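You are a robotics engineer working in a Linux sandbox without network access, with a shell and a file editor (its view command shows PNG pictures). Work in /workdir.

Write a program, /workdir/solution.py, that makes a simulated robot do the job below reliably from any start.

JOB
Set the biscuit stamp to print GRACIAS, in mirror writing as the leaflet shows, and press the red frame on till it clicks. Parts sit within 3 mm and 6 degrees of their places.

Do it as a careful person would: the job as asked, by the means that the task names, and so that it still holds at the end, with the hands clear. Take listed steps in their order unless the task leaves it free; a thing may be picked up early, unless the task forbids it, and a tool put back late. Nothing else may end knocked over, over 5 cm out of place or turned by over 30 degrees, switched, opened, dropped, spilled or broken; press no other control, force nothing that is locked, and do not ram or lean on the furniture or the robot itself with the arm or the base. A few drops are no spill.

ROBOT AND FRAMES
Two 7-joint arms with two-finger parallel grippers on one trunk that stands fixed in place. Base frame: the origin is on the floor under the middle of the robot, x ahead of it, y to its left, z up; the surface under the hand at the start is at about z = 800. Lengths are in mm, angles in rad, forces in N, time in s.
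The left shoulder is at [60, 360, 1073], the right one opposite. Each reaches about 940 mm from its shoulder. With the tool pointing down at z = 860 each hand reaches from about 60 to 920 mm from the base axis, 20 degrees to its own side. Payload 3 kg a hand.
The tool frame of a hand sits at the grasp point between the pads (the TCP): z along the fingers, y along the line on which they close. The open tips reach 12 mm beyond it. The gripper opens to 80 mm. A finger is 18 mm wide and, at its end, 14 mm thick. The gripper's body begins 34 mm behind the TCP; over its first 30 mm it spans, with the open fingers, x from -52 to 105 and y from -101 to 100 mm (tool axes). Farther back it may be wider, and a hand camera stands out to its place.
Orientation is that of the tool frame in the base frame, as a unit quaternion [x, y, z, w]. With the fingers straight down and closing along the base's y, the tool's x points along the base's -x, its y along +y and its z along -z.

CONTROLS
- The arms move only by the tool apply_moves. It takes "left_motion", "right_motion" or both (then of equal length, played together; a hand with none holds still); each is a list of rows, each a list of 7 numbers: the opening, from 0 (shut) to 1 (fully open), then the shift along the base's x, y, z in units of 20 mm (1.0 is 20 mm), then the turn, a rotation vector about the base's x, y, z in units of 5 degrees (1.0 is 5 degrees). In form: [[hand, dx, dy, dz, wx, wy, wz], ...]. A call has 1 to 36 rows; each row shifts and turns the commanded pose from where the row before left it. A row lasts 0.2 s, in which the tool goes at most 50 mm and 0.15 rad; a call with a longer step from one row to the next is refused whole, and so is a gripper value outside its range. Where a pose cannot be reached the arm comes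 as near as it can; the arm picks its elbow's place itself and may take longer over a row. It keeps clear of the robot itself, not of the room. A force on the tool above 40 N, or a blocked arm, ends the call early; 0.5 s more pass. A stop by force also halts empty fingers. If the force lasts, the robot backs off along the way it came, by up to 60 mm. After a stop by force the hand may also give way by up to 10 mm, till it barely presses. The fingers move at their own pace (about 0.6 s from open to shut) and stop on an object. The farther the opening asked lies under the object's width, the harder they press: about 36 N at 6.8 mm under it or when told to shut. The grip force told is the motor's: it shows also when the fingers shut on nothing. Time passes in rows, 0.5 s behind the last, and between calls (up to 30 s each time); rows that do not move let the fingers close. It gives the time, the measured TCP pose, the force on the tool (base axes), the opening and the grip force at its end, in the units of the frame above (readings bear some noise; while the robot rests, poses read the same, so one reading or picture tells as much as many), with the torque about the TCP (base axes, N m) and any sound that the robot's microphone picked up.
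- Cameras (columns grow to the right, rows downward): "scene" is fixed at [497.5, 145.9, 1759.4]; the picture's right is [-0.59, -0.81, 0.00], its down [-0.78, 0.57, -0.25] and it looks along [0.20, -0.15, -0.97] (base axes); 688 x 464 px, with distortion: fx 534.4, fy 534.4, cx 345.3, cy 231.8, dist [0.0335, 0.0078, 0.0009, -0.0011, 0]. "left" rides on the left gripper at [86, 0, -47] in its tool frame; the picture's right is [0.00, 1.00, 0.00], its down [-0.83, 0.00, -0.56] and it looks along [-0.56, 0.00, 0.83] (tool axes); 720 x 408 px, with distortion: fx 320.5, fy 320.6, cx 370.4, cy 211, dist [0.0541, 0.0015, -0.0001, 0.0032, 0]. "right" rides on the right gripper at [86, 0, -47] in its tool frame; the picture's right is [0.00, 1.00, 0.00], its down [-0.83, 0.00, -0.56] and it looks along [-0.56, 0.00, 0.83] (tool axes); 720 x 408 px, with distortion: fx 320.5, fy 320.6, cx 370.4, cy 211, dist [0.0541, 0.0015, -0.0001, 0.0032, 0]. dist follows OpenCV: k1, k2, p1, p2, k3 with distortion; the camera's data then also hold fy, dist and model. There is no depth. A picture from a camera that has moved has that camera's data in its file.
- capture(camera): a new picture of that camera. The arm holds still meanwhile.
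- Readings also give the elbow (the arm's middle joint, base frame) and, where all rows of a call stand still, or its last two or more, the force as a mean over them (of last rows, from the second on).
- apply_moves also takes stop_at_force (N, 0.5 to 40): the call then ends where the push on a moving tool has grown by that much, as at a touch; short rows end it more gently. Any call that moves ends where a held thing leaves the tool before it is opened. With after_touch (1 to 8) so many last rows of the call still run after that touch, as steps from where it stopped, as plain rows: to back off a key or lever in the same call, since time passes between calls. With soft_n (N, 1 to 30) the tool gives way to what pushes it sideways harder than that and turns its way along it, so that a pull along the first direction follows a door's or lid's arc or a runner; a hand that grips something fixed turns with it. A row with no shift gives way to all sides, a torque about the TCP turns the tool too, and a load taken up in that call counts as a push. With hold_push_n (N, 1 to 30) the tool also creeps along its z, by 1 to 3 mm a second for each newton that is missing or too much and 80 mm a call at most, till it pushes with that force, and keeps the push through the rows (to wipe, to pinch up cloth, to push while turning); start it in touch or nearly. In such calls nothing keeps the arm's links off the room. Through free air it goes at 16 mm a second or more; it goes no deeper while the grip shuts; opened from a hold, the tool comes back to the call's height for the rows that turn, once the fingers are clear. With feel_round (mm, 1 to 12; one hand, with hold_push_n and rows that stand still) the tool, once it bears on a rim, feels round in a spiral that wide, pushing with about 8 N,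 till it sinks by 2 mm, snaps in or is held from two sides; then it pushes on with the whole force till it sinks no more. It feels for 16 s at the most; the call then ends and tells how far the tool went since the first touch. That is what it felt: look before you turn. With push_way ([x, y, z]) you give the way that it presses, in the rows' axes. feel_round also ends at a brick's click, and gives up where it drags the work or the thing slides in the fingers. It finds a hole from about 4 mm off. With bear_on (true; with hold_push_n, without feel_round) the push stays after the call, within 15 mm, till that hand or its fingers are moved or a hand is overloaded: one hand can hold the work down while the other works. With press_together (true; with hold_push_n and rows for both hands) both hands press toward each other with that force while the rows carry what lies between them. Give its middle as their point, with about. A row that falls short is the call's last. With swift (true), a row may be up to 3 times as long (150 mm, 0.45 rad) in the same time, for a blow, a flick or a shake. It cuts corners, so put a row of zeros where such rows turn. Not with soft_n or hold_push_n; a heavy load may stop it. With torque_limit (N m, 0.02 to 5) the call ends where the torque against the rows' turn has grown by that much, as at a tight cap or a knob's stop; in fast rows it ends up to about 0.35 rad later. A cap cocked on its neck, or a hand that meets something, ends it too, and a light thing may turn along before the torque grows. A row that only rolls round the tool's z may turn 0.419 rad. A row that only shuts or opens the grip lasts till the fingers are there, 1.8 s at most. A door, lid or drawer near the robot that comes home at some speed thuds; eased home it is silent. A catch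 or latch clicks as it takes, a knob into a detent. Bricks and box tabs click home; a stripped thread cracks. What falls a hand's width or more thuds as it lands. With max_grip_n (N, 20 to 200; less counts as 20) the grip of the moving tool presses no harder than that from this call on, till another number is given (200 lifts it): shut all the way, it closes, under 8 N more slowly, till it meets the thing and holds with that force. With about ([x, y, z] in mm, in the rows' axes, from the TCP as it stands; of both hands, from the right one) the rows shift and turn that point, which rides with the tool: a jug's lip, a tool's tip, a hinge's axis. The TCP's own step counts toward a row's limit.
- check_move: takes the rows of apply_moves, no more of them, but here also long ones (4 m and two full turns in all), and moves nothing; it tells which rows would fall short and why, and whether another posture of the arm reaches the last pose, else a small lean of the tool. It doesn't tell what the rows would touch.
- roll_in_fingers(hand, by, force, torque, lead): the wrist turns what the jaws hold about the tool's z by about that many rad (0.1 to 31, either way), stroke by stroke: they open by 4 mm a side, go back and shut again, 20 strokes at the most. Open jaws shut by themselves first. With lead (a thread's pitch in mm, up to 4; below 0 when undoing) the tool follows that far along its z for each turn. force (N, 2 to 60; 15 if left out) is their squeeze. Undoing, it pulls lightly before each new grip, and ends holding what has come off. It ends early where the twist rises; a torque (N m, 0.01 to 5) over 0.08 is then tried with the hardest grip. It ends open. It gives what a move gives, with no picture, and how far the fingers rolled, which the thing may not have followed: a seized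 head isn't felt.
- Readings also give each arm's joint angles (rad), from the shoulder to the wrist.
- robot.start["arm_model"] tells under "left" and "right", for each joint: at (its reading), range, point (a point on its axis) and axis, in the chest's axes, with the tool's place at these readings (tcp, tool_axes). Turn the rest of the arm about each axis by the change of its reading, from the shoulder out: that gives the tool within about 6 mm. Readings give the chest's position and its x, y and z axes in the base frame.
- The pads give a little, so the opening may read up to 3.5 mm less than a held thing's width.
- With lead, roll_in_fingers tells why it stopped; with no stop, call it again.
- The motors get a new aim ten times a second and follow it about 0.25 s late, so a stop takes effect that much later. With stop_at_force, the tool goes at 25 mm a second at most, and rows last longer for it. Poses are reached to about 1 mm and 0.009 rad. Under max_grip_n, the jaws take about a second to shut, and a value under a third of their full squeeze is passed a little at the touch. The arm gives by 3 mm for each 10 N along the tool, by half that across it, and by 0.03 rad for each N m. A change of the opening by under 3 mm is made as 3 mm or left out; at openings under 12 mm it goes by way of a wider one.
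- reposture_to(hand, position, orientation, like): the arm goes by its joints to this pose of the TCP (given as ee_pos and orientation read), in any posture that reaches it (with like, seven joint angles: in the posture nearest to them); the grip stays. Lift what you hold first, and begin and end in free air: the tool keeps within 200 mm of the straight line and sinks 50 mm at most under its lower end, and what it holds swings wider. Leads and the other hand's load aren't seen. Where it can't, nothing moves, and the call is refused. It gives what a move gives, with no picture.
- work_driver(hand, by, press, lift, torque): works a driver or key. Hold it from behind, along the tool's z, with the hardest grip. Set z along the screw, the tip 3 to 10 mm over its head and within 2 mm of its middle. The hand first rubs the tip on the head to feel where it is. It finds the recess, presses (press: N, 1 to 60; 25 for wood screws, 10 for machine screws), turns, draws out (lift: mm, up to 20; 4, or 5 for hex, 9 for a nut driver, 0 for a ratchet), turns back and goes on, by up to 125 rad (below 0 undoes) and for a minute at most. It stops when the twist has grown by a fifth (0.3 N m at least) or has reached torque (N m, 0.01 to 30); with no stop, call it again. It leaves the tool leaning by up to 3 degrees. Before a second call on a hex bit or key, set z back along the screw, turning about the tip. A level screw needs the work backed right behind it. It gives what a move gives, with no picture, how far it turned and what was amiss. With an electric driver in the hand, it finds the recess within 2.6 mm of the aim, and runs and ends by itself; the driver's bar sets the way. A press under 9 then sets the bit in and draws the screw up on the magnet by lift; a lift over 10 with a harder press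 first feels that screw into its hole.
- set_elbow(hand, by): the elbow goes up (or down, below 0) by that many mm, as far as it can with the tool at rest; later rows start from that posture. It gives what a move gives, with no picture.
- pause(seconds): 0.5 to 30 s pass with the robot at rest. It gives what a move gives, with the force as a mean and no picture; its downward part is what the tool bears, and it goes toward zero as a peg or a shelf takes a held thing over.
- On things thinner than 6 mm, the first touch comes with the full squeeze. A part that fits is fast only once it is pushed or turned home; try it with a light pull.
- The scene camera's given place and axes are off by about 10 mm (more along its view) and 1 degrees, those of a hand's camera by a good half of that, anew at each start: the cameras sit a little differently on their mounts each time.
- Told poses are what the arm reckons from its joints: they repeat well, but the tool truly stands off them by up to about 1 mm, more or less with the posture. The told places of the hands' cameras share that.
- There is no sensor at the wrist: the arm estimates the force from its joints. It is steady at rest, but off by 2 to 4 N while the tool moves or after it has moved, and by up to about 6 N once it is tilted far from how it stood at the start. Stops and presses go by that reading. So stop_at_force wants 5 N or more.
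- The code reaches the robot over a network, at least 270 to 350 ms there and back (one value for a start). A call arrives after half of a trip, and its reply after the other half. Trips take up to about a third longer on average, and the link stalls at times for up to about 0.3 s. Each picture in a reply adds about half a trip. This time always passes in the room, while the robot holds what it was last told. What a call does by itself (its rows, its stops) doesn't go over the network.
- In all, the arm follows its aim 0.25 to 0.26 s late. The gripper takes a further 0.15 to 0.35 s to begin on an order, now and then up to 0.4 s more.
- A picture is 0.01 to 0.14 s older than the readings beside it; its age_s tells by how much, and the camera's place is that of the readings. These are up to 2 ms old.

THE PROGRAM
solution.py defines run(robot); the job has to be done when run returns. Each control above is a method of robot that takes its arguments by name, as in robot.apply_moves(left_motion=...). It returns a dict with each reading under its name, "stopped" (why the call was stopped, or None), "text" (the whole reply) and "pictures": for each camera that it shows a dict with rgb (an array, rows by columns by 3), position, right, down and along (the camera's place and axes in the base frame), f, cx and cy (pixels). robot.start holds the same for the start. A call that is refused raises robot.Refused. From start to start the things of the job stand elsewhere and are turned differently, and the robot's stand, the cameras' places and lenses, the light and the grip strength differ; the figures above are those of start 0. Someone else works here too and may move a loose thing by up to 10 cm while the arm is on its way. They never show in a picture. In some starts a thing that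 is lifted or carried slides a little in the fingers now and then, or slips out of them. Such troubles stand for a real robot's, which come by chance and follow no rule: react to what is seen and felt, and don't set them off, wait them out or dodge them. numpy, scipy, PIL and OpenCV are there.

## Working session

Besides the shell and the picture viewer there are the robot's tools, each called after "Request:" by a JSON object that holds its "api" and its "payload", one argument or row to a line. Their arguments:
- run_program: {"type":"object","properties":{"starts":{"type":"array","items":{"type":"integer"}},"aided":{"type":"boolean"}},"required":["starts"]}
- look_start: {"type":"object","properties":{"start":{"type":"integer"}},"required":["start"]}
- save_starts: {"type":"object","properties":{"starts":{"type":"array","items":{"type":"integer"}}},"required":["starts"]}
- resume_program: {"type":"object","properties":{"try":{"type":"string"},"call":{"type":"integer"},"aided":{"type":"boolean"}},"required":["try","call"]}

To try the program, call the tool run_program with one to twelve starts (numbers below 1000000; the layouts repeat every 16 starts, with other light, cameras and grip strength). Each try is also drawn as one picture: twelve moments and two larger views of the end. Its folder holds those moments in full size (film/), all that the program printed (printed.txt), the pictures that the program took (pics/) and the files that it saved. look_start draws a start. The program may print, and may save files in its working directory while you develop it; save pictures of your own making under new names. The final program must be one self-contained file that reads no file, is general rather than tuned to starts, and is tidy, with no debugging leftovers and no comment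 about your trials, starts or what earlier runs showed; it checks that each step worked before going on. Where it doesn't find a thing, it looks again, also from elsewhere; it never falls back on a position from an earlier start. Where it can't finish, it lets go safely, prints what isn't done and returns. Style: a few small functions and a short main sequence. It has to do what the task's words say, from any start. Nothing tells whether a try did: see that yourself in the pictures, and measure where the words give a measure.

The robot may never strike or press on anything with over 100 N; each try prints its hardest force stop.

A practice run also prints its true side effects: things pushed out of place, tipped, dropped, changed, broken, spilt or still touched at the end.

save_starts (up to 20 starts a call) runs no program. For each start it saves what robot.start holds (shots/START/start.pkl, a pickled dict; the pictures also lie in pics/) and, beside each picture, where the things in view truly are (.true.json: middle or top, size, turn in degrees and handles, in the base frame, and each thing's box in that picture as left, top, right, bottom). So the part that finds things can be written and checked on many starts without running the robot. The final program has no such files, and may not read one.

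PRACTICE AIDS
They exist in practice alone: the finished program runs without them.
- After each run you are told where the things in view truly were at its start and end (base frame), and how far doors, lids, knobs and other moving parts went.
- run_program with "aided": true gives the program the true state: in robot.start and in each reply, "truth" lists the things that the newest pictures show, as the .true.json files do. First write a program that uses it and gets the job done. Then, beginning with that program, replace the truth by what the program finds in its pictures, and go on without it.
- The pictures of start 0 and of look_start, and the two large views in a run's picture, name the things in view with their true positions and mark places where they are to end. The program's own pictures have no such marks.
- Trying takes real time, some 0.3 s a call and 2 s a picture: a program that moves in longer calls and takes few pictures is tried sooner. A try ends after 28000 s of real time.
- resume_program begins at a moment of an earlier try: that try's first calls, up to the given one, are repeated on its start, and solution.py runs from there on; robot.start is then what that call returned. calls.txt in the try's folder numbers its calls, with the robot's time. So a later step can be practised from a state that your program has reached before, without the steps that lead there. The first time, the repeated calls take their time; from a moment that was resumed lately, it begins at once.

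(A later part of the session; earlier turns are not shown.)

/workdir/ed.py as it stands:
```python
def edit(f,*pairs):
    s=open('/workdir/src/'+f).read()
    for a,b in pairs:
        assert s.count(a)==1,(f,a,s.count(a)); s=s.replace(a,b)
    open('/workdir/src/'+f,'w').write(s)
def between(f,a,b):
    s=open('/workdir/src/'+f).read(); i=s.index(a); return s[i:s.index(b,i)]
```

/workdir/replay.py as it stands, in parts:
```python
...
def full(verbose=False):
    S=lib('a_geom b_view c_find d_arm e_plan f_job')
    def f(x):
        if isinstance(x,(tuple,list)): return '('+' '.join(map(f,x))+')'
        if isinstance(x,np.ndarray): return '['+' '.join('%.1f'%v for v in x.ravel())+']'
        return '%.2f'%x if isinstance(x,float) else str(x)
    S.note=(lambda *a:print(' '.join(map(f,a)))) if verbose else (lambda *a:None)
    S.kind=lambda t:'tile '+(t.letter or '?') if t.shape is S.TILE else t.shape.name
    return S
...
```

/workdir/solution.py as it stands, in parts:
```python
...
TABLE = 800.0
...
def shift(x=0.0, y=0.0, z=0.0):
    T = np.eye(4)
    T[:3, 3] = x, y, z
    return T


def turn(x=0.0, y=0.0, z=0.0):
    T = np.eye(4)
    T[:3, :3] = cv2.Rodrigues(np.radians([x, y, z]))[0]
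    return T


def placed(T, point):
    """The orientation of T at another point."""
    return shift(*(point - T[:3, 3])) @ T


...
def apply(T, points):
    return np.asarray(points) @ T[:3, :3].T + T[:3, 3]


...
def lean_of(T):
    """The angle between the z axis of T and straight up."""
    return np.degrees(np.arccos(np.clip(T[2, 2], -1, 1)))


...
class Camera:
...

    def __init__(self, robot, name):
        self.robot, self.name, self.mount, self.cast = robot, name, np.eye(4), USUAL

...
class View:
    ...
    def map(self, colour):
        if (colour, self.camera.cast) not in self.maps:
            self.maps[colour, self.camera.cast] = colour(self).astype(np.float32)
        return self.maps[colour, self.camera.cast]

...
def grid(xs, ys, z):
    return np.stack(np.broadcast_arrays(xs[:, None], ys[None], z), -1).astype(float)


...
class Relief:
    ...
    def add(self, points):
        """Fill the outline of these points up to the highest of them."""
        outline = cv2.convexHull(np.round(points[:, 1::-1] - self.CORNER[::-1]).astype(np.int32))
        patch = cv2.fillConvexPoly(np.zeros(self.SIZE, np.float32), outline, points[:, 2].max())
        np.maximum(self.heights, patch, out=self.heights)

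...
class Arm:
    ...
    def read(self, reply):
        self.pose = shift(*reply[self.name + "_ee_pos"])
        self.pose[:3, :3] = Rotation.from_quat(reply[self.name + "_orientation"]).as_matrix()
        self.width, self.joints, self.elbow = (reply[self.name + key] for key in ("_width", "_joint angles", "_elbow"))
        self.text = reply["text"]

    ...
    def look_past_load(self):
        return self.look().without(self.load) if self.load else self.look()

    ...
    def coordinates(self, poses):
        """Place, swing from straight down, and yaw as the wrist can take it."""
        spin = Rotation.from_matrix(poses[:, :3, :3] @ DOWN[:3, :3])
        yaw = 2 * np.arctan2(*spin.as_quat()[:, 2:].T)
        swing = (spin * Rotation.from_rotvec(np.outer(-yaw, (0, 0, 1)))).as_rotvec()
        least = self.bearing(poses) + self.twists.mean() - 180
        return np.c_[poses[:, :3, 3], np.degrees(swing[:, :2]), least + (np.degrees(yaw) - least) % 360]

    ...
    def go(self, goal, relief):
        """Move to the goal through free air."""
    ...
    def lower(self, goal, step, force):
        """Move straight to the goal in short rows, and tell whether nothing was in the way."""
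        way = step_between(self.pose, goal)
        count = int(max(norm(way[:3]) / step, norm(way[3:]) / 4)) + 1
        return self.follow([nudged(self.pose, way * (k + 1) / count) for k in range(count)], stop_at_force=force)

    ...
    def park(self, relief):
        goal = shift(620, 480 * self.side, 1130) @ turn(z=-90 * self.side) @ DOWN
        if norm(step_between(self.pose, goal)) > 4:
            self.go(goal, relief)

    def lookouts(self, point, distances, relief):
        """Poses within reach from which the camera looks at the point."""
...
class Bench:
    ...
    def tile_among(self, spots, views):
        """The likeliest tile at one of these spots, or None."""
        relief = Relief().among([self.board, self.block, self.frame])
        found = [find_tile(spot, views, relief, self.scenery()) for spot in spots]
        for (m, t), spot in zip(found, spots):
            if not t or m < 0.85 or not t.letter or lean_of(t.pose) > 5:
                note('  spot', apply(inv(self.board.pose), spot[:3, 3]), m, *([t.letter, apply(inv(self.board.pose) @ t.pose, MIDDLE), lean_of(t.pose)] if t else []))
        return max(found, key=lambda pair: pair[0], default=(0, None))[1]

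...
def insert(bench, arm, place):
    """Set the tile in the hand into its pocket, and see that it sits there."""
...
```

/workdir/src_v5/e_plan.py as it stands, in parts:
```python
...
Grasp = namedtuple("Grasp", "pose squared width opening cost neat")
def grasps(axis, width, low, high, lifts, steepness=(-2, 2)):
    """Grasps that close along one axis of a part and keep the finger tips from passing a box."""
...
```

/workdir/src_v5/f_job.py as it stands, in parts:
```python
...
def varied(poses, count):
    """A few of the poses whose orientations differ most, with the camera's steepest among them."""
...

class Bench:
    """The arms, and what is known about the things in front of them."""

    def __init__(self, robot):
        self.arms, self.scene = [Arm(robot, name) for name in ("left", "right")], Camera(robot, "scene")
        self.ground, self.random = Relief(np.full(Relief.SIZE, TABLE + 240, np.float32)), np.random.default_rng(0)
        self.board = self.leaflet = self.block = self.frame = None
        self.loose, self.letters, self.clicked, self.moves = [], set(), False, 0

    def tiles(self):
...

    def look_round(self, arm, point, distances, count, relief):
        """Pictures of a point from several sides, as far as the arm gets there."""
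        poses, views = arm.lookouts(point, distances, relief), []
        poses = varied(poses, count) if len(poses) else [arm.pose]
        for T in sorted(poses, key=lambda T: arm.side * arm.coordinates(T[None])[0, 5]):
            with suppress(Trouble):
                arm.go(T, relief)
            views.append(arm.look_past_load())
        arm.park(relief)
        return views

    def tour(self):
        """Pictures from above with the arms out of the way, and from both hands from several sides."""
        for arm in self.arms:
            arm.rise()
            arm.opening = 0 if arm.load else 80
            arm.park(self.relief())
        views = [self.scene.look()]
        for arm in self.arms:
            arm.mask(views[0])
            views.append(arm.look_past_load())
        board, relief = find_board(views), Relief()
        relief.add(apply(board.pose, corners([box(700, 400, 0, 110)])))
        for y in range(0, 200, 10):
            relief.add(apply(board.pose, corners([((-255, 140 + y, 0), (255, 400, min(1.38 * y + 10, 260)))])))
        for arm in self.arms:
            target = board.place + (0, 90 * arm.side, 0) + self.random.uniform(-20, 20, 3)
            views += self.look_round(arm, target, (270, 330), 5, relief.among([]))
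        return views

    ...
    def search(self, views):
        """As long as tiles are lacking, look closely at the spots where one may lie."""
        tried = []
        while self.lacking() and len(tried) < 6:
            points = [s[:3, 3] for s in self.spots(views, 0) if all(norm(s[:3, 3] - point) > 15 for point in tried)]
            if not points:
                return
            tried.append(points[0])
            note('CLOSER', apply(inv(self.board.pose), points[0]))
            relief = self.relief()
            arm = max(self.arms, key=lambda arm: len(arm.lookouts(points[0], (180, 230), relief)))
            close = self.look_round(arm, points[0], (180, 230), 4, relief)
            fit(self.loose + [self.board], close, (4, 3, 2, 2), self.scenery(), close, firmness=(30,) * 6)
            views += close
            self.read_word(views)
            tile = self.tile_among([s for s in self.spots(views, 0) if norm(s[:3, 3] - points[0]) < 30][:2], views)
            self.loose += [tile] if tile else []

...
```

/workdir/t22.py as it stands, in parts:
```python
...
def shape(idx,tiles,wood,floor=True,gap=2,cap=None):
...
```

```bash
cd /workdir; ls runs | tail -8; grep -n -B8 -A8 "force\|! apply" runs/035_start212/notes.txt | cut -c1-220 | head -90
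```

```text
034_start216
034_start220
035_start212
035_start217
035_start219
035_start221
035_start231
035_start236
9-34/13 116s width 21.10 22
10-37/14 121s load 0.61 [-0.1 0.1 -0.5 0.4 -0.0 -0.2] alt 0.60 [-0.1 -0.5 -0.2] 0.61
11-37/14 121s track block 0.74 [-0.1 1.2 0.0 0.0 0.0 -0.0] 0.14
12-41/14 130s MATE 0 [0.0 0.0] [0.2 0.6 0.2 -0.2 0.2 0.0]
13-44/15 133s track block 0.83 [0.1 -0.5 0.0 0.1 0.0 0.1] 0.14
14-44/15 133s PLAN tile R left (18 30 0.87 False) 11.00 0.00 False
15-47/16 145s track tile R 0.62 [-0.1 0.7 -0.0 -0.0 -0.0 1.3] 0.01
16-49/16 150s at True [0.1 -0.3 0.2 0.0 -0.2 -0.2]
17:50/16 151s   ! apply_moves stopped in row 1 (left hand): the force on the tool passed its limit a ()
18-50/16 151s width 17.40 18
19-53/16 163s down True [0.2 0.5 1.1 0.0 0.3 0.1]
20-56/17 165s track tile R 0.84 [0.5 -3.3 0.0 0.0 0.0 -0.4] 0.03
21-56/17 165s PLAN tile R right (22 34 0.00 True) 9.97 9.91 True
22-60/18 176s track tile R 0.06 [0.6 -0.9 -0.0 -0.0 0.0 -12.8] 0.03
23-60/18 176s TROUBLE the tile is not where it was
24-90/31 248s survey block 0.69 [-0.4 60.1 38.8 0.1 0.0 0.1]
25-90/31 248s survey frame 0.77 [10.0 -97.1 0.5 -0.2 -0.2 118.6]
--
64-162/44 426s width 21.10 22
65-165/45 430s load 0.72 [0.1 0.1 0.0 0.2 0.0 -0.2] alt 0.74 [0.1 0.4 0.8] 0.72
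66-165/45 430s track block 0.70 [0.2 0.1 -0.0 -0.0 -0.0 -0.0] 0.34
67-169/45 439s MATE 0 [0.0 0.0] [0.4 0.2 0.8 -0.0 -0.3 0.0]
68-172/46 442s track block 0.72 [-0.2 -0.3 0.0 -0.1 -0.0 0.0] 0.36
69-172/46 442s DRAG tile A left 80 [44.3 -26.4 21.9 23.7 -22.9 -120.0] [0.0 -60.0 0.1]
70-174/47 449s track tile A 0.73 [-0.2 0.7 -0.0 0.0 0.0 -1.6] 0.03
71-176/47 455s touch False [0.3 -0.2 2.3 0.2 0.2 -0.1]
72:177/47 460s dragged [0.1 -60.0 1.5 0.3 0.3 -0.2] (left_force: [2.1, 3.1, 5.4])
73-179/48 462s track tile A 0.71 [-1.3 -0.0 0.0 0.0 0.0 -0.0] 0.05
74-179/48 462s PLAN tile A left (22 34 0.00 True) 19.96 20.17 True
75-182/49 471s track tile A 0.71 [0.2 0.4 -0.0 0.0 -0.0 1.4] 0.04
76-184/49 476s at True [0.4 -0.1 -0.1 0.0 -0.2 0.2]
77-185/49 477s width 21.10 22
78-188/50 484s load 0.65 [-0.1 0.3 -0.1 -0.0 -0.0 -0.1] alt 0.69 [-0.3 0.4 1.2] 0.65
79-188/50 484s track block 0.73 [-0.2 0.1 -0.0 0.1 0.0 -0.0] 0.34
80-192/50 492s MATE 0 [0.0 0.0] [0.4 0.3 0.5 0.1 -0.2 -0.1]
--
91-214/55 536s PLAN frame right (44 56 0.36 True) 10.06 10.22 True
92-216/56 544s track frame 0.75 [-0.0 -0.2 -0.0 -0.0 0.0 0.0] 0.44
93-218/56 549s at True [-0.2 0.2 0.4 0.1 -0.2 0.0]
94-219/56 551s width 43.30 44
95-222/57 556s load 0.65 [-0.1 0.2 0.2 -0.2 0.0 -0.1] alt 0.65 [-0.2 0.2 0.0] 0.65
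96-222/57 556s track block 0.74 [0.0 0.3 0.0 0.2 -0.0 -0.2] 0.34
97-226/57 565s MATE 0 [0.0 0.0] [0.1 0.1 0.8 0.5 -0.1 -0.0]
98-227/57 569s PRESS 30 False [1.1 0.9 -0.1 0.1 -0.7 -0.2]
99:228/57 572s   ! apply_moves stopped in row 12 (right hand): the force on the tool passed its limit (heard: snap)
100-228/57 572s PRESS 34 True [3.4 1.5 -0.7 0.3 -0.9 -0.3]
101-233/58 581s track frame 0.67 [-2.4 1.0 -0.0 -0.0 -0.0 -0.5] 0.30
102-234/58 586s peak MB 599
```

```bash
cd /workdir; grep -n "note(\|kind(\|free = \|trouble_note" src/[a-f]_*.py | grep -v c_find0 | cut -c1-170; awk 'length>130' src/a_geom.py src/b_view.py src/c_find.py src/d_arm.py src/e_plan.py src/f_job.py | grep -v "note(" | wc -l
```

```text
src/d_arm.py:122:        note('load', agreement, step_between(self.hold, found.pose), *([] if found is fits[1][0] else ['alt', fits[1][1], step_between(self.hold, fits[1]
src/d_arm.py:273:        note('width', self.width, grasp.width)
src/f_job.py:87:                note('survey', name, agreement, step_between(np.eye(4), inv(self.board.pose) @ part.pose))
src/f_job.py:103:        note('SURVEY', ''.join(t.letter or '?' for t in self.tiles()), sorted(self.letters))
src/f_job.py:116:                note('  spot', apply(inv(self.board.pose), spot[:3, 3]), m, *([t.letter, apply(inv(self.board.pose) @ t.pose, MIDDLE), lean_of(t.pose)] i
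src/f_job.py:133:            note('CLOSER', apply(inv(self.board.pose), points[0]))
src/f_job.py:171:        note('track', kind(thing), agreement, step_between(thing.pose, found.pose), lean_of(found.pose))
src/f_job.py:214:    free = arm.lower(goal, 4, 8)
src/f_job.py:215:    note('at', free, step_between(goal, arm.pose))
src/f_job.py:236:    free = arm.lower(shift(z=0.5) @ goal, 3, 6)
src/f_job.py:237:    note('down', free, step_between(goal, arm.pose))
src/f_job.py:250:    note('DRAG', kind(thing), arm.name, finger.opening, arm.coordinates(finger.pose[None])[0], way)
src/f_job.py:256:    free = arm.lower(shift(z=-5) @ goal, 1.5, 6)
src/f_job.py:257:    note('touch', free, step_between(goal, arm.pose))
src/f_job.py:261:    note('dragged', step_between(goal, arm.pose), [l for l in arm.text.split('\n') if l.startswith(arm.name + '_force')])
src/f_job.py:272:    note('HANDOVER', giver.name, pose[:3, 3], giver.coordinates((pose @ inv(giver.hold))[None])[0], taker.coordinates((pose @ grasp.pose)[None])[0])
src/f_job.py:276:    free = taker.lower(frame.pose @ grasp.pose, 5, 10)
src/f_job.py:277:    note('at', free, step_between(frame.pose @ grasp.pose, taker.pose))
src/f_job.py:306:    note('PLAN', kind(thing), arm.name, grasp[2:], 180 - lean_of(thing.pose @ grasp.pose), 180 - lean_of(place @ grasp.squared), last)
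src/f_job.py:320:                note('ROOM', kind(part), 'for', kind(thing))
src/f_job.py:367:        note('MATE', attempt, aside, step_between(tool(0), arm.pose) @ np.kron(np.eye(2), bench.block.pose[:3, :3]))
src/f_job.py:394:        note('PRESS', force, bench.clicked, step_between(place @ inv(arm.hold), arm.pose))
src/f_job.py:489:            trouble_note(trouble)
7
```

```bash
cd /workdir; export OMP_NUM_THREADS=1 OPENBLAS_NUM_THREADS=1; sed -n 45,56p runs/035_start212/calls.txt | cut -c1-260; cat t16.py | head -30; rm -f v/a.png; python3 t16.py 035_start212:16 035_start212:17 2>&1 | tail -3
```

```text
45 139.2 s apply_moves
46 144.7 s apply_moves
47 145.1 s capture
48 146.7 s apply_moves
49 149.5 s apply_moves
50 150.9 s apply_moves
51 152.4 s apply_moves
52 159.4 s apply_moves
53 162.6 s apply_moves
54 164.0 s apply_moves
55 165.4 s apply_moves
56 165.7 s capture
from off import *
import sys
S=lib('a_geom b_view c_find d_arm e_plan'); S.note=lambda *a:None
ims=[]
for a in sys.argv[1:]:
    run,k=a.split(':'); v,arm,things,fx=logged(S,run,int(k))
    im=zoom(S,v,things,(160,0,560,400),1) if arm else cv2.resize(zoom(S,v,things,(112,0,576,464),1),(400,400)); cv2.putText(im,a[4:],(5,15),0,.5,(255,255,0)); ims.append(im)
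while len(ims)%4: ims.append(ims[0]*0)
cv2.imwrite('v/a.png',np.concatenate([np.concatenate(ims[i:i+4],1) for i in range(0,len(ims),4)])[...,::-1])
```

View /workdir/v/a.png

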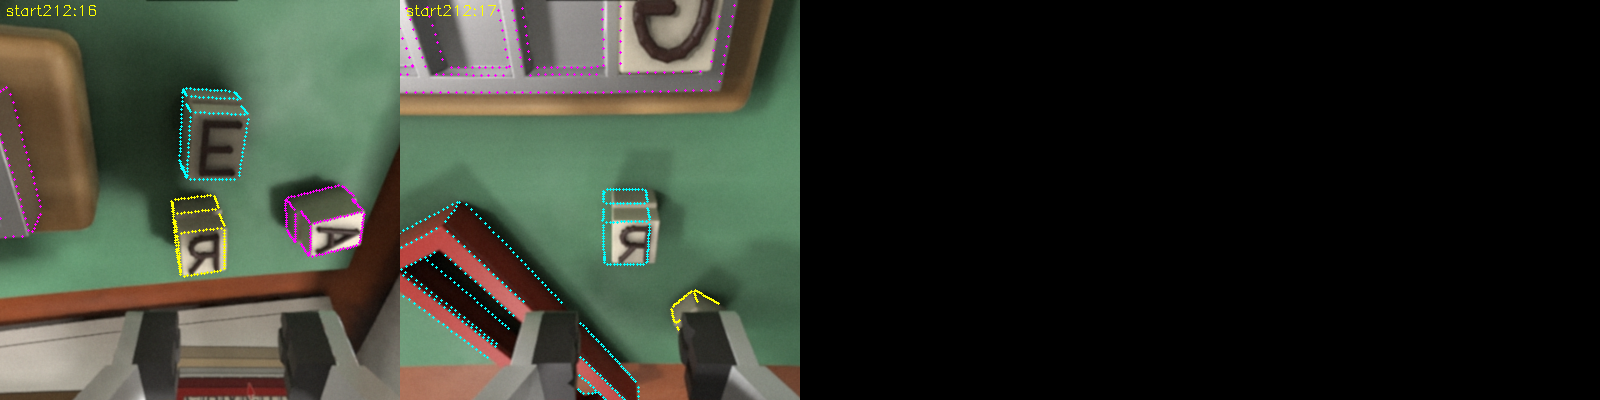

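```bash
cd /workdir; awk 'length>130 {print FILENAME":"FNR": "length": "$0}' src/a_geom.py src/b_view.py src/c_find.py src/d_arm.py src/e_plan.py src/f_job.py | grep -v "note("; cat ed.py; python3 -m pyflakes --version
```

```text
src/e_plan.py:35: 133:     """Across the wood, at its middle or toward an end; else across the tray, at an angle, so that the pads swing the block round."""
src/e_plan.py:38: 134:         found += [g._replace(cost=g.cost + abs(x) / 35) for g in grasps(1, 56, (x - 12, 0, -30), (x + 12, 0, -12), (0, 7), (0.75, 2))]
src/e_plan.py:40: 134:             found.append(Grasp(placed(turn(z=yaw) @ g.pose, g.pose[:3, 3]), g.pose, 35, 50 + abs(yaw) // 2, 3 + abs(yaw) / 15, False))
src/e_plan.py:46: 137:     found = grasps(1, 44, (-12, 0, 5), (12, 0, 19), (0, 4, 9), (0.8, 2)) + grasps(1, 44, (-12, 0, 0), (12, 0, 14), (0, 4, 8), (-2, -0.8))
src/e_plan.py:111: 132:     areas = np.array([grid(np.linspace(-1, 1, 30) * (high[0] + m), np.linspace(-1, 1, 15) * (high[1] + m), 0) for m in (4, 13, 22)])
src/e_plan.py:162: 137:         plain = [T[2, up] * np.sign(thing.pose[2, up]) > 0.99 and apply(T, thing.shape.corners)[:, 2].min() < TABLE + 20 for T in places]
src/e_plan.py:172: 131:     """Where a finger presses to draw a part this way: on a tile behind the middle, so that it does not tip; on the frame's rim."""
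def edit(f,*pairs):
    s=open('/workdir/src/'+f).read()
    for a,b in pairs:
        assert s.count(a)==1,(f,a,s.count(a)); s=s.replace(a,b)
    open('/workdir/src/'+f,'w').write(s)
def between(f,a,b):
    s=open('/workdir/src/'+f).read(); i=s.index(a); return s[i:s.index(b,i)]
python3.13: No module named pyflakes
```

```bash
cd /workdir; export OMP_NUM_THREADS=1 OPENBLAS_NUM_THREADS=1
cat > /tmp/e1.py <<'EOF'
import sys; sys.path.insert(0,'/workdir')
from ed import *
edit('e_plan.py',
('''    """Across the wood, at its middle or toward an end; else across the tray, at an angle, so that the pads swing the block round."""
''','''    """Across the wood, at its middle or toward an end; else at an angle across the tray, which swings the block round."""
'''),
('''        found += [g._replace(cost=g.cost + abs(x) / 35) for g in grasps(1, 56, (x - 12, 0, -30), (x + 12, 0, -12), (0, 7), (0.75, 2))]
        for g, yaw in product(grasps(1, 35, (0.9 * x - 10, 0, -10), (0.9 * x + 10, 0, 0), (0,), (0.75, 2)), range(-30, 31, 15)):
            found.append(Grasp(placed(turn(z=yaw) @ g.pose, g.pose[:3, 3]), g.pose, 35, 50 + abs(yaw) // 2, 3 + abs(yaw) / 15, False))
''','''        wood = grasps(1, 56, (x - 12, 0, -30), (x + 12, 0, -12), (0, 7), (0.75, 2))
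        tray = grasps(1, 35, (0.9 * x - 10, 0, -10), (0.9 * x + 10, 0, 0), (0,), (0.75, 2))
        found += [g._replace(cost=g.cost + abs(x) / 35) for g in wood]
        for g, yaw in product(tray, range(-30, 31, 15)):
            pose = placed(turn(z=yaw) @ g.pose, g.pose[:3, 3])
            found.append(Grasp(pose, g.pose, 35, 50 + abs(yaw) // 2, 3 + abs(yaw) / 15, False))
'''),
('''    found = grasps(1, 44, (-12, 0, 5), (12, 0, 19), (0, 4, 9), (0.8, 2)) + grasps(1, 44, (-12, 0, 0), (12, 0, 14), (0, 4, 8), (-2, -0.8))
''','''    found = grasps(1, 44, (-12, 0, 5), (12, 0, 19), (0, 4, 9), (0.8, 2))
    found += grasps(1, 44, (-12, 0, 0), (12, 0, 14), (0, 4, 8), (-2, -0.8))
'''),
('''    areas = np.array([grid(np.linspace(-1, 1, 30) * (high[0] + m), np.linspace(-1, 1, 15) * (high[1] + m), 0) for m in (4, 13, 22)])
''','''    areas = np.array([grid(np.linspace(-1, 1, 30) * (high[0] + margin), np.linspace(-1, 1, 15) * (high[1] + margin), 0)
                      for margin in (4, 13, 22)])
'''),
('''        plain = [T[2, up] * np.sign(thing.pose[2, up]) > 0.99 and apply(T, thing.shape.corners)[:, 2].min() < TABLE + 20 for T in places]
''','''        plain = [T[2, up] * np.sign(thing.pose[2, up]) > 0.99 and apply(T, thing.shape.corners)[:, 2].min() < TABLE + 20
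                 for T in places]
'''),
('''    """Where a finger presses to draw a part this way: on a tile behind the middle, so that it does not tip; on the frame's rim."""
''','''    """Where a finger presses to draw a part this way: on the frame's rim, or behind a tile's middle so that it does not tip."""
'''))
EOF
python3 /tmp/e1.py
cat > mkfinal.py <<'EOF'
import re, ast, sys, builtins
s = ''.join(open('/workdir/src/%s.py' % f).read() for f in 'a_geom b_view c_find d_arm e_plan f_job'.split())
def sub(a, b):
    global s
    assert s.count(a) == 1, a; s = s.replace(a, b)
sub('''        for (m, t), spot in zip(found, spots):
            if not t or m < 0.85 or not t.letter or lean_of(t.pose) > 5:
''', '')
sub('free = arm.lower(shift(z=0.5) @ goal, 3, 6)', 'arm.lower(shift(z=0.5) @ goal, 3, 6)')
sub('free = taker.lower(', 'taker.lower(')
s = re.sub(r'(?m)^ *(trouble_)?note\(.*\n', '', s)
assert 'note' not in s
tree = ast.parse(s)
loads = {n.id for n in ast.walk(tree) if isinstance(n, ast.Name) and isinstance(n.ctx, ast.Load)} | {n.attr for n in ast.walk(tree) if isinstance(n, ast.Attribute) and isinstance(n.ctx, ast.Load)}
defined = set(dir(builtins))
for n in ast.walk(tree):
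    if isinstance(n, (ast.FunctionDef, ast.ClassDef)):
        defined.add(n.name)
        if n.name not in loads and n.name not in ('run', '__init__'): print('unused', n.name)
    if isinstance(n, ast.alias):
        name = n.asname or n.name; defined.add(name)
        if name not in loads: print('unused import', name)
    if isinstance(n, ast.arg): defined.add(n.arg)
    if isinstance(n, ast.ExceptHandler) and n.name: defined.add(n.name)
    if isinstance(n, ast.Name) and isinstance(n.ctx, ast.Store):
        defined.add(n.id)
        if n.id not in loads and n.id != '_': print('unused name', n.id)
    if isinstance(n, ast.Attribute) and isinstance(n.ctx, ast.Store) and n.attr not in loads: print('unused attr', n.attr)
    if isinstance(n, ast.FunctionDef):
        mine = {m.id for m in ast.walk(n) if isinstance(m, ast.Name) and isinstance(m.ctx, ast.Load)}
        for m in ast.walk(n):
            if isinstance(m, ast.Name) and isinstance(m.ctx, ast.Store) and m.id not in mine and m.id != '_': print('unused local', n.name, m.id)
            if isinstance(m, ast.arg) and m.arg not in mine: print('unused arg', n.name, m.arg)
print('undefined', {n.id for n in ast.walk(tree) if isinstance(n, ast.Name)} - defined)
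open('/workdir/solution.py', 'w').write(s)
print(len(s.split('\n')), 'lines, longest', max(map(len, s.split('\n'))))
EOF
python3 mkfinal.py && time python3 -c "import solution"; grep -n "open(\|pickle\|truth\|os\.\|start [0-9]" solution.py
```

```text
unused arg look_round self
undefined set()
1716 lines, longest 130
real	0m1.769s
user	0m1.597s
sys	0m0.078s
```

```bash
cd /workdir; export OMP_NUM_THREADS=1 OPENBLAS_NUM_THREADS=1
cat > /tmp/e2.py <<'EOF'
import sys; sys.path.insert(0,'/workdir')
from ed import *
old = between('f_job.py', '    def look_round(self', '    def tour(self)')
edit('f_job.py', (old, ''),
('''class Bench:
''', '''def look_round(arm, point, distances, count, relief):
    """Pictures of a point from several sides, as far as the arm gets there."""
    poses, views = arm.lookouts(point, distances, relief), []
    poses = varied(poses, count) if len(poses) else [arm.pose]
    for T in sorted(poses, key=lambda T: arm.side * arm.coordinates(T[None])[0, 5]):
        with suppress(Trouble):
            arm.go(T, relief)
        views.append(arm.look_past_load())
    arm.park(relief)
    return views


class Bench:
'''),
('views += self.look_round(', 'views += look_round('), ('close = self.look_round(', 'close = look_round('))
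EOF
python3 /tmp/e2.py; grep -ln "look_round" *.py src/*; python3 mkfinal.py && python3 -c "import solution"; md5sum solution.py; cp solution.py final_v1.py
```

```text
replay.py
solution.py
src/f_job.py
undefined set()
1717 lines, longest 130
fce074ddc6f059d94fddb4c5fdf9f4b3  solution.py
```

Request:
{"api": "run_program", "payload": {
  "starts": [304,305,306,307,308],
  "aided": false
}}

```text
start 304: the program ran to its end; ended at 556 s after 238 calls; force stops 0; side effects: none; picture: runs/036_start304/film.png
truly, at the start (base frame, mm): stamp block middle [766.0, -18.0, 831.0], turned -89.0 degrees; letter g tile middle [681.0, -268.0, 812.0], turned -39.0 degrees; letter r tile middle [674.0, 101.0, 824.0], turned 56.0 degrees; letter a tile middle [700.0, -296.0, 812.0], turned -95.0 degrees; letter c tile middle [811.0, 112.0, 824.0], turned -89.0 degrees; letter i tile middle [792.0, -190.0, 824.0], turned -89.0 degrees; letter a tile middle [592.0, 27.0, 824.0], turned 69.0 degrees; letter s tile middle [648.0, -125.0, 824.0], turned -7.0 degrees; stamp frame middle [533.0, 171.0, 816.0], turned 37.0 degrees; letter u tile middle [678.0, 170.0, 824.0], turned -87.0 degrees; letter p tile middle [688.0, -209.0, 824.0], turned 93.0 degrees; wooden biscuit press middle [615.0, 455.0, 843.0], turned 90.0 degrees; letter e tile middle [764.0, 117.0, 824.0], turned -91.0 degrees; small green board middle [706.0, -19.0, 806.0], turned -89.0 degrees; dough ball middle [747.0, -305.0, 820.0]; weighing scale middle [888.0, 400.0, 858.0], turned 90.0 degrees
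truly, at the end (base frame, mm): stamp block middle [767.0, -18.0, 831.0], turned -89.0 degrees; letter g tile middle [767.0, -84.0, 854.0], turned -89.0 degrees; letter r tile middle [767.0, -62.0, 854.0], turned -90.0 degrees; letter a tile middle [766.0, 26.0, 854.0], turned -89.0 degrees; letter c tile middle [767.0, -19.0, 854.0], turned -89.0 degrees; letter i tile middle [766.0, 4.0, 854.0], turned -90.0 degrees; letter a tile middle [767.0, -40.0, 854.0], turned -89.0 degrees; letter s tile middle [766.0, 48.0, 854.0], turned -90.0 degrees; stamp frame middle [767.0, -18.0, 848.0], turned -89.0 degrees; wooden biscuit press middle [615.0, 455.0, 843.0], turned 90.0 degrees; dough ball middle [734.0, -515.0, 818.0]; white thread middle [664.0, -408.0, 801.0]; dough ball middle [778.0, -465.0, 819.0]; dough ball middle [753.0, -383.0, 820.0]; dough ball middle [799.0, -541.0, 820.0]; dough ball middle [747.0, -305.0, 820.0]
Trouble: the tile is not where it was
The frame has clicked on.

start 305: the program ran to its end; ended at 525 s after 216 calls; force stops 0; side effects: none; picture: runs/036_start305/film.png
truly, at the start (base frame, mm): stamp block middle [530.0, 70.0, 831.0], turned 90.0 degrees; letter g tile middle [596.0, 144.0, 824.0], turned -72.0 degrees; letter r tile middle [455.0, 25.0, 824.0], turned 174.0 degrees; letter a tile middle [456.0, 241.0, 824.0], turned -69.0 degrees; letter c tile middle [659.0, -109.0, 824.0], turned 139.0 degrees; letter i tile middle [630.0, 330.0, 812.0], turned 10.0 degrees; letter a tile middle [662.0, 17.0, 824.0], turned 103.0 degrees; letter s tile middle [478.0, 307.0, 812.0], turned -177.0 degrees; stamp frame middle [768.0, 139.0, 818.0], turned 131.0 degrees; letter p tile middle [610.0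, 260.0, 824.0], turned -88.0 degrees; letter u tile middle [615.0, -120.0, 824.0], turned 93.0 degrees; dough ball middle [553.0, 355.0, 820.0]; weighing scale middle [412.0, -350.0, 858.0], turned -90.0 degrees; letter e tile middle [530.0, -65.0, 824.0], turned 89.0 degrees; dough ball middle [547.0, 433.0, 820.0]; wooden biscuit press middle [685.0, -405.0, 843.0], turned -90.0 degrees
truly, at the end (base frame, mm): stamp block middle [531.0, 69.0, 831.0], turned 90.0 degrees; letter g tile middle [531.0, 135.0, 854.0], turned 90.0 degrees; letter r tile middle [531.0, 113.0, 854.0], turned 90.0 degrees; letter a tile middle [531.0, 25.0, 854.0], turned 90.0 degrees; letter c tile middle [531.0, 69.0, 854.0], turned 89.0 degrees; letter i tile middle [532.0, 47.0, 854.0], turned -90.0 degrees; letter a tile middle [531.0, 91.0, 854.0], turned 90.0 degrees; letter s tile middle [531.0, 3.0, 854.0], turned 89.0 degrees; stamp frame middle [531.0, 69.0, 848.0], turned 90.0 degrees; dough ball middle [547.0, 433.0, 820.0]; wooden biscuit press middle [685.0, -405.0, 843.0], turned -90.0 degrees; dough ball middle [566.0, 565.0, 818.0]; dough ball middle [522.0, 515.0, 819.0]; white thread middle [636.0, 458.0, 801.0]; dough ball middle [553.0, 355.0, 820.0]; dough ball middle [478.0, 443.0, 817.0]
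Trouble: the fingers did not get hold of the tile
The frame has clicked on.

start 306: the program ran to its end; ended at 422 s after 196 calls; force stops 0; side effects: none; picture: runs/036_start306/film.png
truly, at the start (base frame, mm): stamp block middle [770.0, -120.0, 831.0], turned -90.0 degrees; letter g tile middle [659.0, -208.0, 824.0], turned 142.0 degrees; letter r tile middle [659.0, 35.0, 824.0], turned -84.0 degrees; letter a tile middle [811.0, -364.0, 812.0], turned -154.0 degrees; letter c tile middle [825.0, -75.0, 824.0], turned -24.0 degrees; letter i tile middle [842.0, -255.0, 824.0], turned 23.0 degrees; letter a tile middle [575.0, 77.0, 824.0], turned 14.0 degrees; letter s tile middle [623.0, -327.0, 824.0], turned -22.0 degrees; stamp frame middle [538.0, -40.0, 818.0], turned 55.0 degrees; letter u tile middle [685.0, 70.0, 824.0], turned -87.0 degrees; wooden biscuit press middle [615.0, 355.0, 843.0], turned 90.0 degrees; letter e tile middle [770.0, 15.0, 824.0], turned -91.0 degrees; letter p tile middle [690.0, -310.0, 824.0], turned 92.0 degrees; weighing scale middle [888.0, 300.0, 858.0], turned 90.0 degrees; small green board middle [710.0, -120.0, 806.0], turned -90.0 degrees; dough ball middle [747.0, -405.0, 820.0]
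truly, at the end (base frame, mm): stamp block middle [772.0, -119.0, 831.0], turned -90.0 degrees; letter g tile middle [772.0, -185.0, 854.0], turned -90.0 degrees; letter r tile middle [772.0, -163.0, 854.0], turned -90.0 degrees; letter a tile middle [771.0, -76.0, 854.0], turned -89.0 degrees; letter c tile middle [772.0, -120.0, 854.0], turned -90.0 degrees; letter i tile middle [772.0, -98.0, 854.0], turned 90.0 degrees; letter a tile middle [772.0, -141.0, 854.0], turned -90.0 degrees; letter s tile middle [771.0, -54.0, 854.0], turned -89.0 degrees; stamp frame middle [772.0, -119.0, 848.0], turned 90.0 degrees; wooden biscuit press middle [615.0, 355.0, 843.0], turned 90.0 degrees; white thread middle [664.0, -508.0, 801.0]; dough ball middle [753.0, -483.0, 820.0]; dough ball middle [747.0, -405.0, 820.0]; letter p tile middle [690.0, -310.0, 824.0], turned 92.0 degrees; dough ball middle [734.0, -615.0, 818.0]; dough ball middle [778.0, -565.0, 819.0]
The frame has clicked on.

start 307: the program ran to its end; ended at 696 s after 281 calls; force stops 0; side effects: none; picture: runs/036_start307/film.png
truly, at the start (base frame, mm): stamp block middle [720.0, -70.0, 831.0], turned -90.0 degrees; letter g tile middle [597.0, -128.0, 824.0], turned -117.0 degrees; letter r tile middle [823.0, 33.0, 809.0], turned -25.0 degrees; letter a tile middle [689.0, -233.0, 824.0], turned 71.0 degrees; letter c tile middle [532.0, 110.0, 824.0], turned -32.0 degrees; letter i tile middle [579.0, -320.0, 812.0], turned 88.0 degrees; letter a tile middle [733.0, 133.0, 824.0], turned 103.0 degrees; letter s tile middle [748.0, -281.0, 824.0], turned -73.0 degrees; stamp frame middle [499.0, -145.0, 816.0], turned 88.0 degrees; letter u tile middle [635.0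, 120.0, 824.0], turned -87.0 degrees; letter p tile middle [640.0, -260.0, 824.0], turned 92.0 degrees; dough ball middle [697.0, -355.0, 820.0]; letter e tile middle [720.0, 65.0, 824.0], turned -91.0 degrees; dough ball middle [703.0, -432.0, 820.0]; wooden biscuit press middle [565.0, 405.0, 843.0], turned 90.0 degrees; small green board middle [660.0, -70.0, 806.0], turned -90.0 degrees
truly, at the end (base frame, mm): stamp block middle [622.0, -31.0, 831.0], turned -105.0 degrees; letter g tile middle [604.0, -95.0, 854.0], turned -105.0 degrees; letter r tile middle [610.0, -74.0, 854.0], turned -105.0 degrees; letter a tile middle [616.0, -52.0, 854.0], turned -105.0 degrees; letter c tile middle [622.0, -31.0, 854.0], turned -105.0 degrees; letter i tile middle [627.0, -10.0, 854.0], turned 75.0 degrees; letter a tile middle [633.0, 11.0, 854.0], turned -105.0 degrees; letter s tile middle [639.0, 33.0, 854.0], turned -105.0 degrees; stamp frame middle [622.0, -31.0, 848.0], turned 75.0 degrees; wooden biscuit press middle [565.0, 405.0, 843.0], turned 90.0 degrees; dough ball middle [703.0, -432.0, 820.0]; white thread middle [614.0, -458.0, 801.0]; dough ball middle [684.0, -565.0, 818.0]; dough ball middle [728.0, -515.0, 819.0]; dough ball middle [697.0, -355.0, 820.0]; dough ball middle [772.0, -443.0, 817.0]
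truly, parts that move: scale tare key slides from 0 (shut) to 2 (open) mm: -0 at the start, -0 to -0 on the way, -0 at the end; scale power key slides from 0 (shut) to 2 (open) mm: -0 at the start, -0 to -0 on the way, -0 at the end
Trouble: the tile slipped out of the fingers
The frame has clicked on.

start 308: the program ran to its end; ended at 523 s after 227 calls; force stops 0; side effects: none; picture: runs/036_start308/film.png
truly, at the start (base frame, mm): stamp block middle [720.0, -20.0, 831.0], turned -90.0 degrees; letter g tile middle [728.0, -238.0, 824.0], turned -176.0 degrees; letter r tile middle [763.0, 113.0, 824.0], turned 95.0 degrees; letter a tile middle [576.0, -122.0, 824.0], turned -36.0 degrees; letter c tile middle [656.0, 58.0, 824.0], turned 60.0 degrees; letter i tile middle [779.0, -253.0, 818.0], turned 27.0 degrees; letter a tile middle [758.0, 168.0, 824.0], turned 13.0 degrees; letter s tile middle [602.0, -309.0, 812.0], turned 27.0 degrees; stamp frame middle [563.0, -30.0, 822.0], turned 29.0 degrees; letter p tile middle [640.0, -210.0, 824.0], turned 92.0 degrees; dough ball middle [697.0, -305.0, 820.0]; wooden biscuit press middle [565.0, 455.0, 843.0], turned 90.0 degrees; small green board middle [660.0, -20.0, 806.0], turned -90.0 degrees; dough ball middle [703.0, -382.0, 820.0]; white thread middle [614.0, -408.0, 801.0]; letter u tile middle [635.0, 170.0, 824.0], turned -87.0 degrees
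truly, at the end (base frame, mm): stamp block middle [722.0, -19.0, 831.0], turned -90.0 degrees; letter g tile middle [722.0, -84.0, 854.0], turned -90.0 degrees; letter r tile middle [722.0, -63.0, 854.0], turned -90.0 degrees; letter a tile middle [722.0, -41.0, 854.0], turned -92.0 degrees; letter c tile middle [722.0, -19.0, 854.0], turned -91.0 degrees; letter i tile middle [722.0, 3.0, 854.0], turned -91.0 degrees; letter a tile middle [722.0, 25.0, 854.0], turned -91.0 degrees; letter s tile middle [723.0, 47.0, 854.0], turned 90.0 degrees; stamp frame middle [722.0, -19.0, 848.0], turned 90.0 degrees; wooden biscuit press middle [565.0, 455.0, 843.0], turned 90.0 degrees; dough ball middle [684.0, -515.0, 818.0]; dough ball middle [728.0, -465.0, 819.0]; dough ball middle [703.0, -382.0, 820.0]; white thread middle [614.0, -408.0, 801.0]; dough ball middle [749.0, -540.0, 820.0]; weighing scale middle [838.0, 400.0, 858.0], turned 90.0 degrees
The frame has clicked on.
```

```bash
cd /workdir; md5sum solution.py final_v1.py; ls runs | tail -6; ls runs/036_start307; cat runs/036_start307/printed.txt
```

```text
fce074ddc6f059d94fddb4c5fdf9f4b3  solution.py
fce074ddc6f059d94fddb4c5fdf9f4b3  final_v1.py
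035_start236
036_start304
036_start305
036_start306
036_start307
036_start308
calls.txt
film
film.png
pics
printed.txt
solution.py
Trouble: the tile slipped out of the fingers
The frame has clicked on.
```

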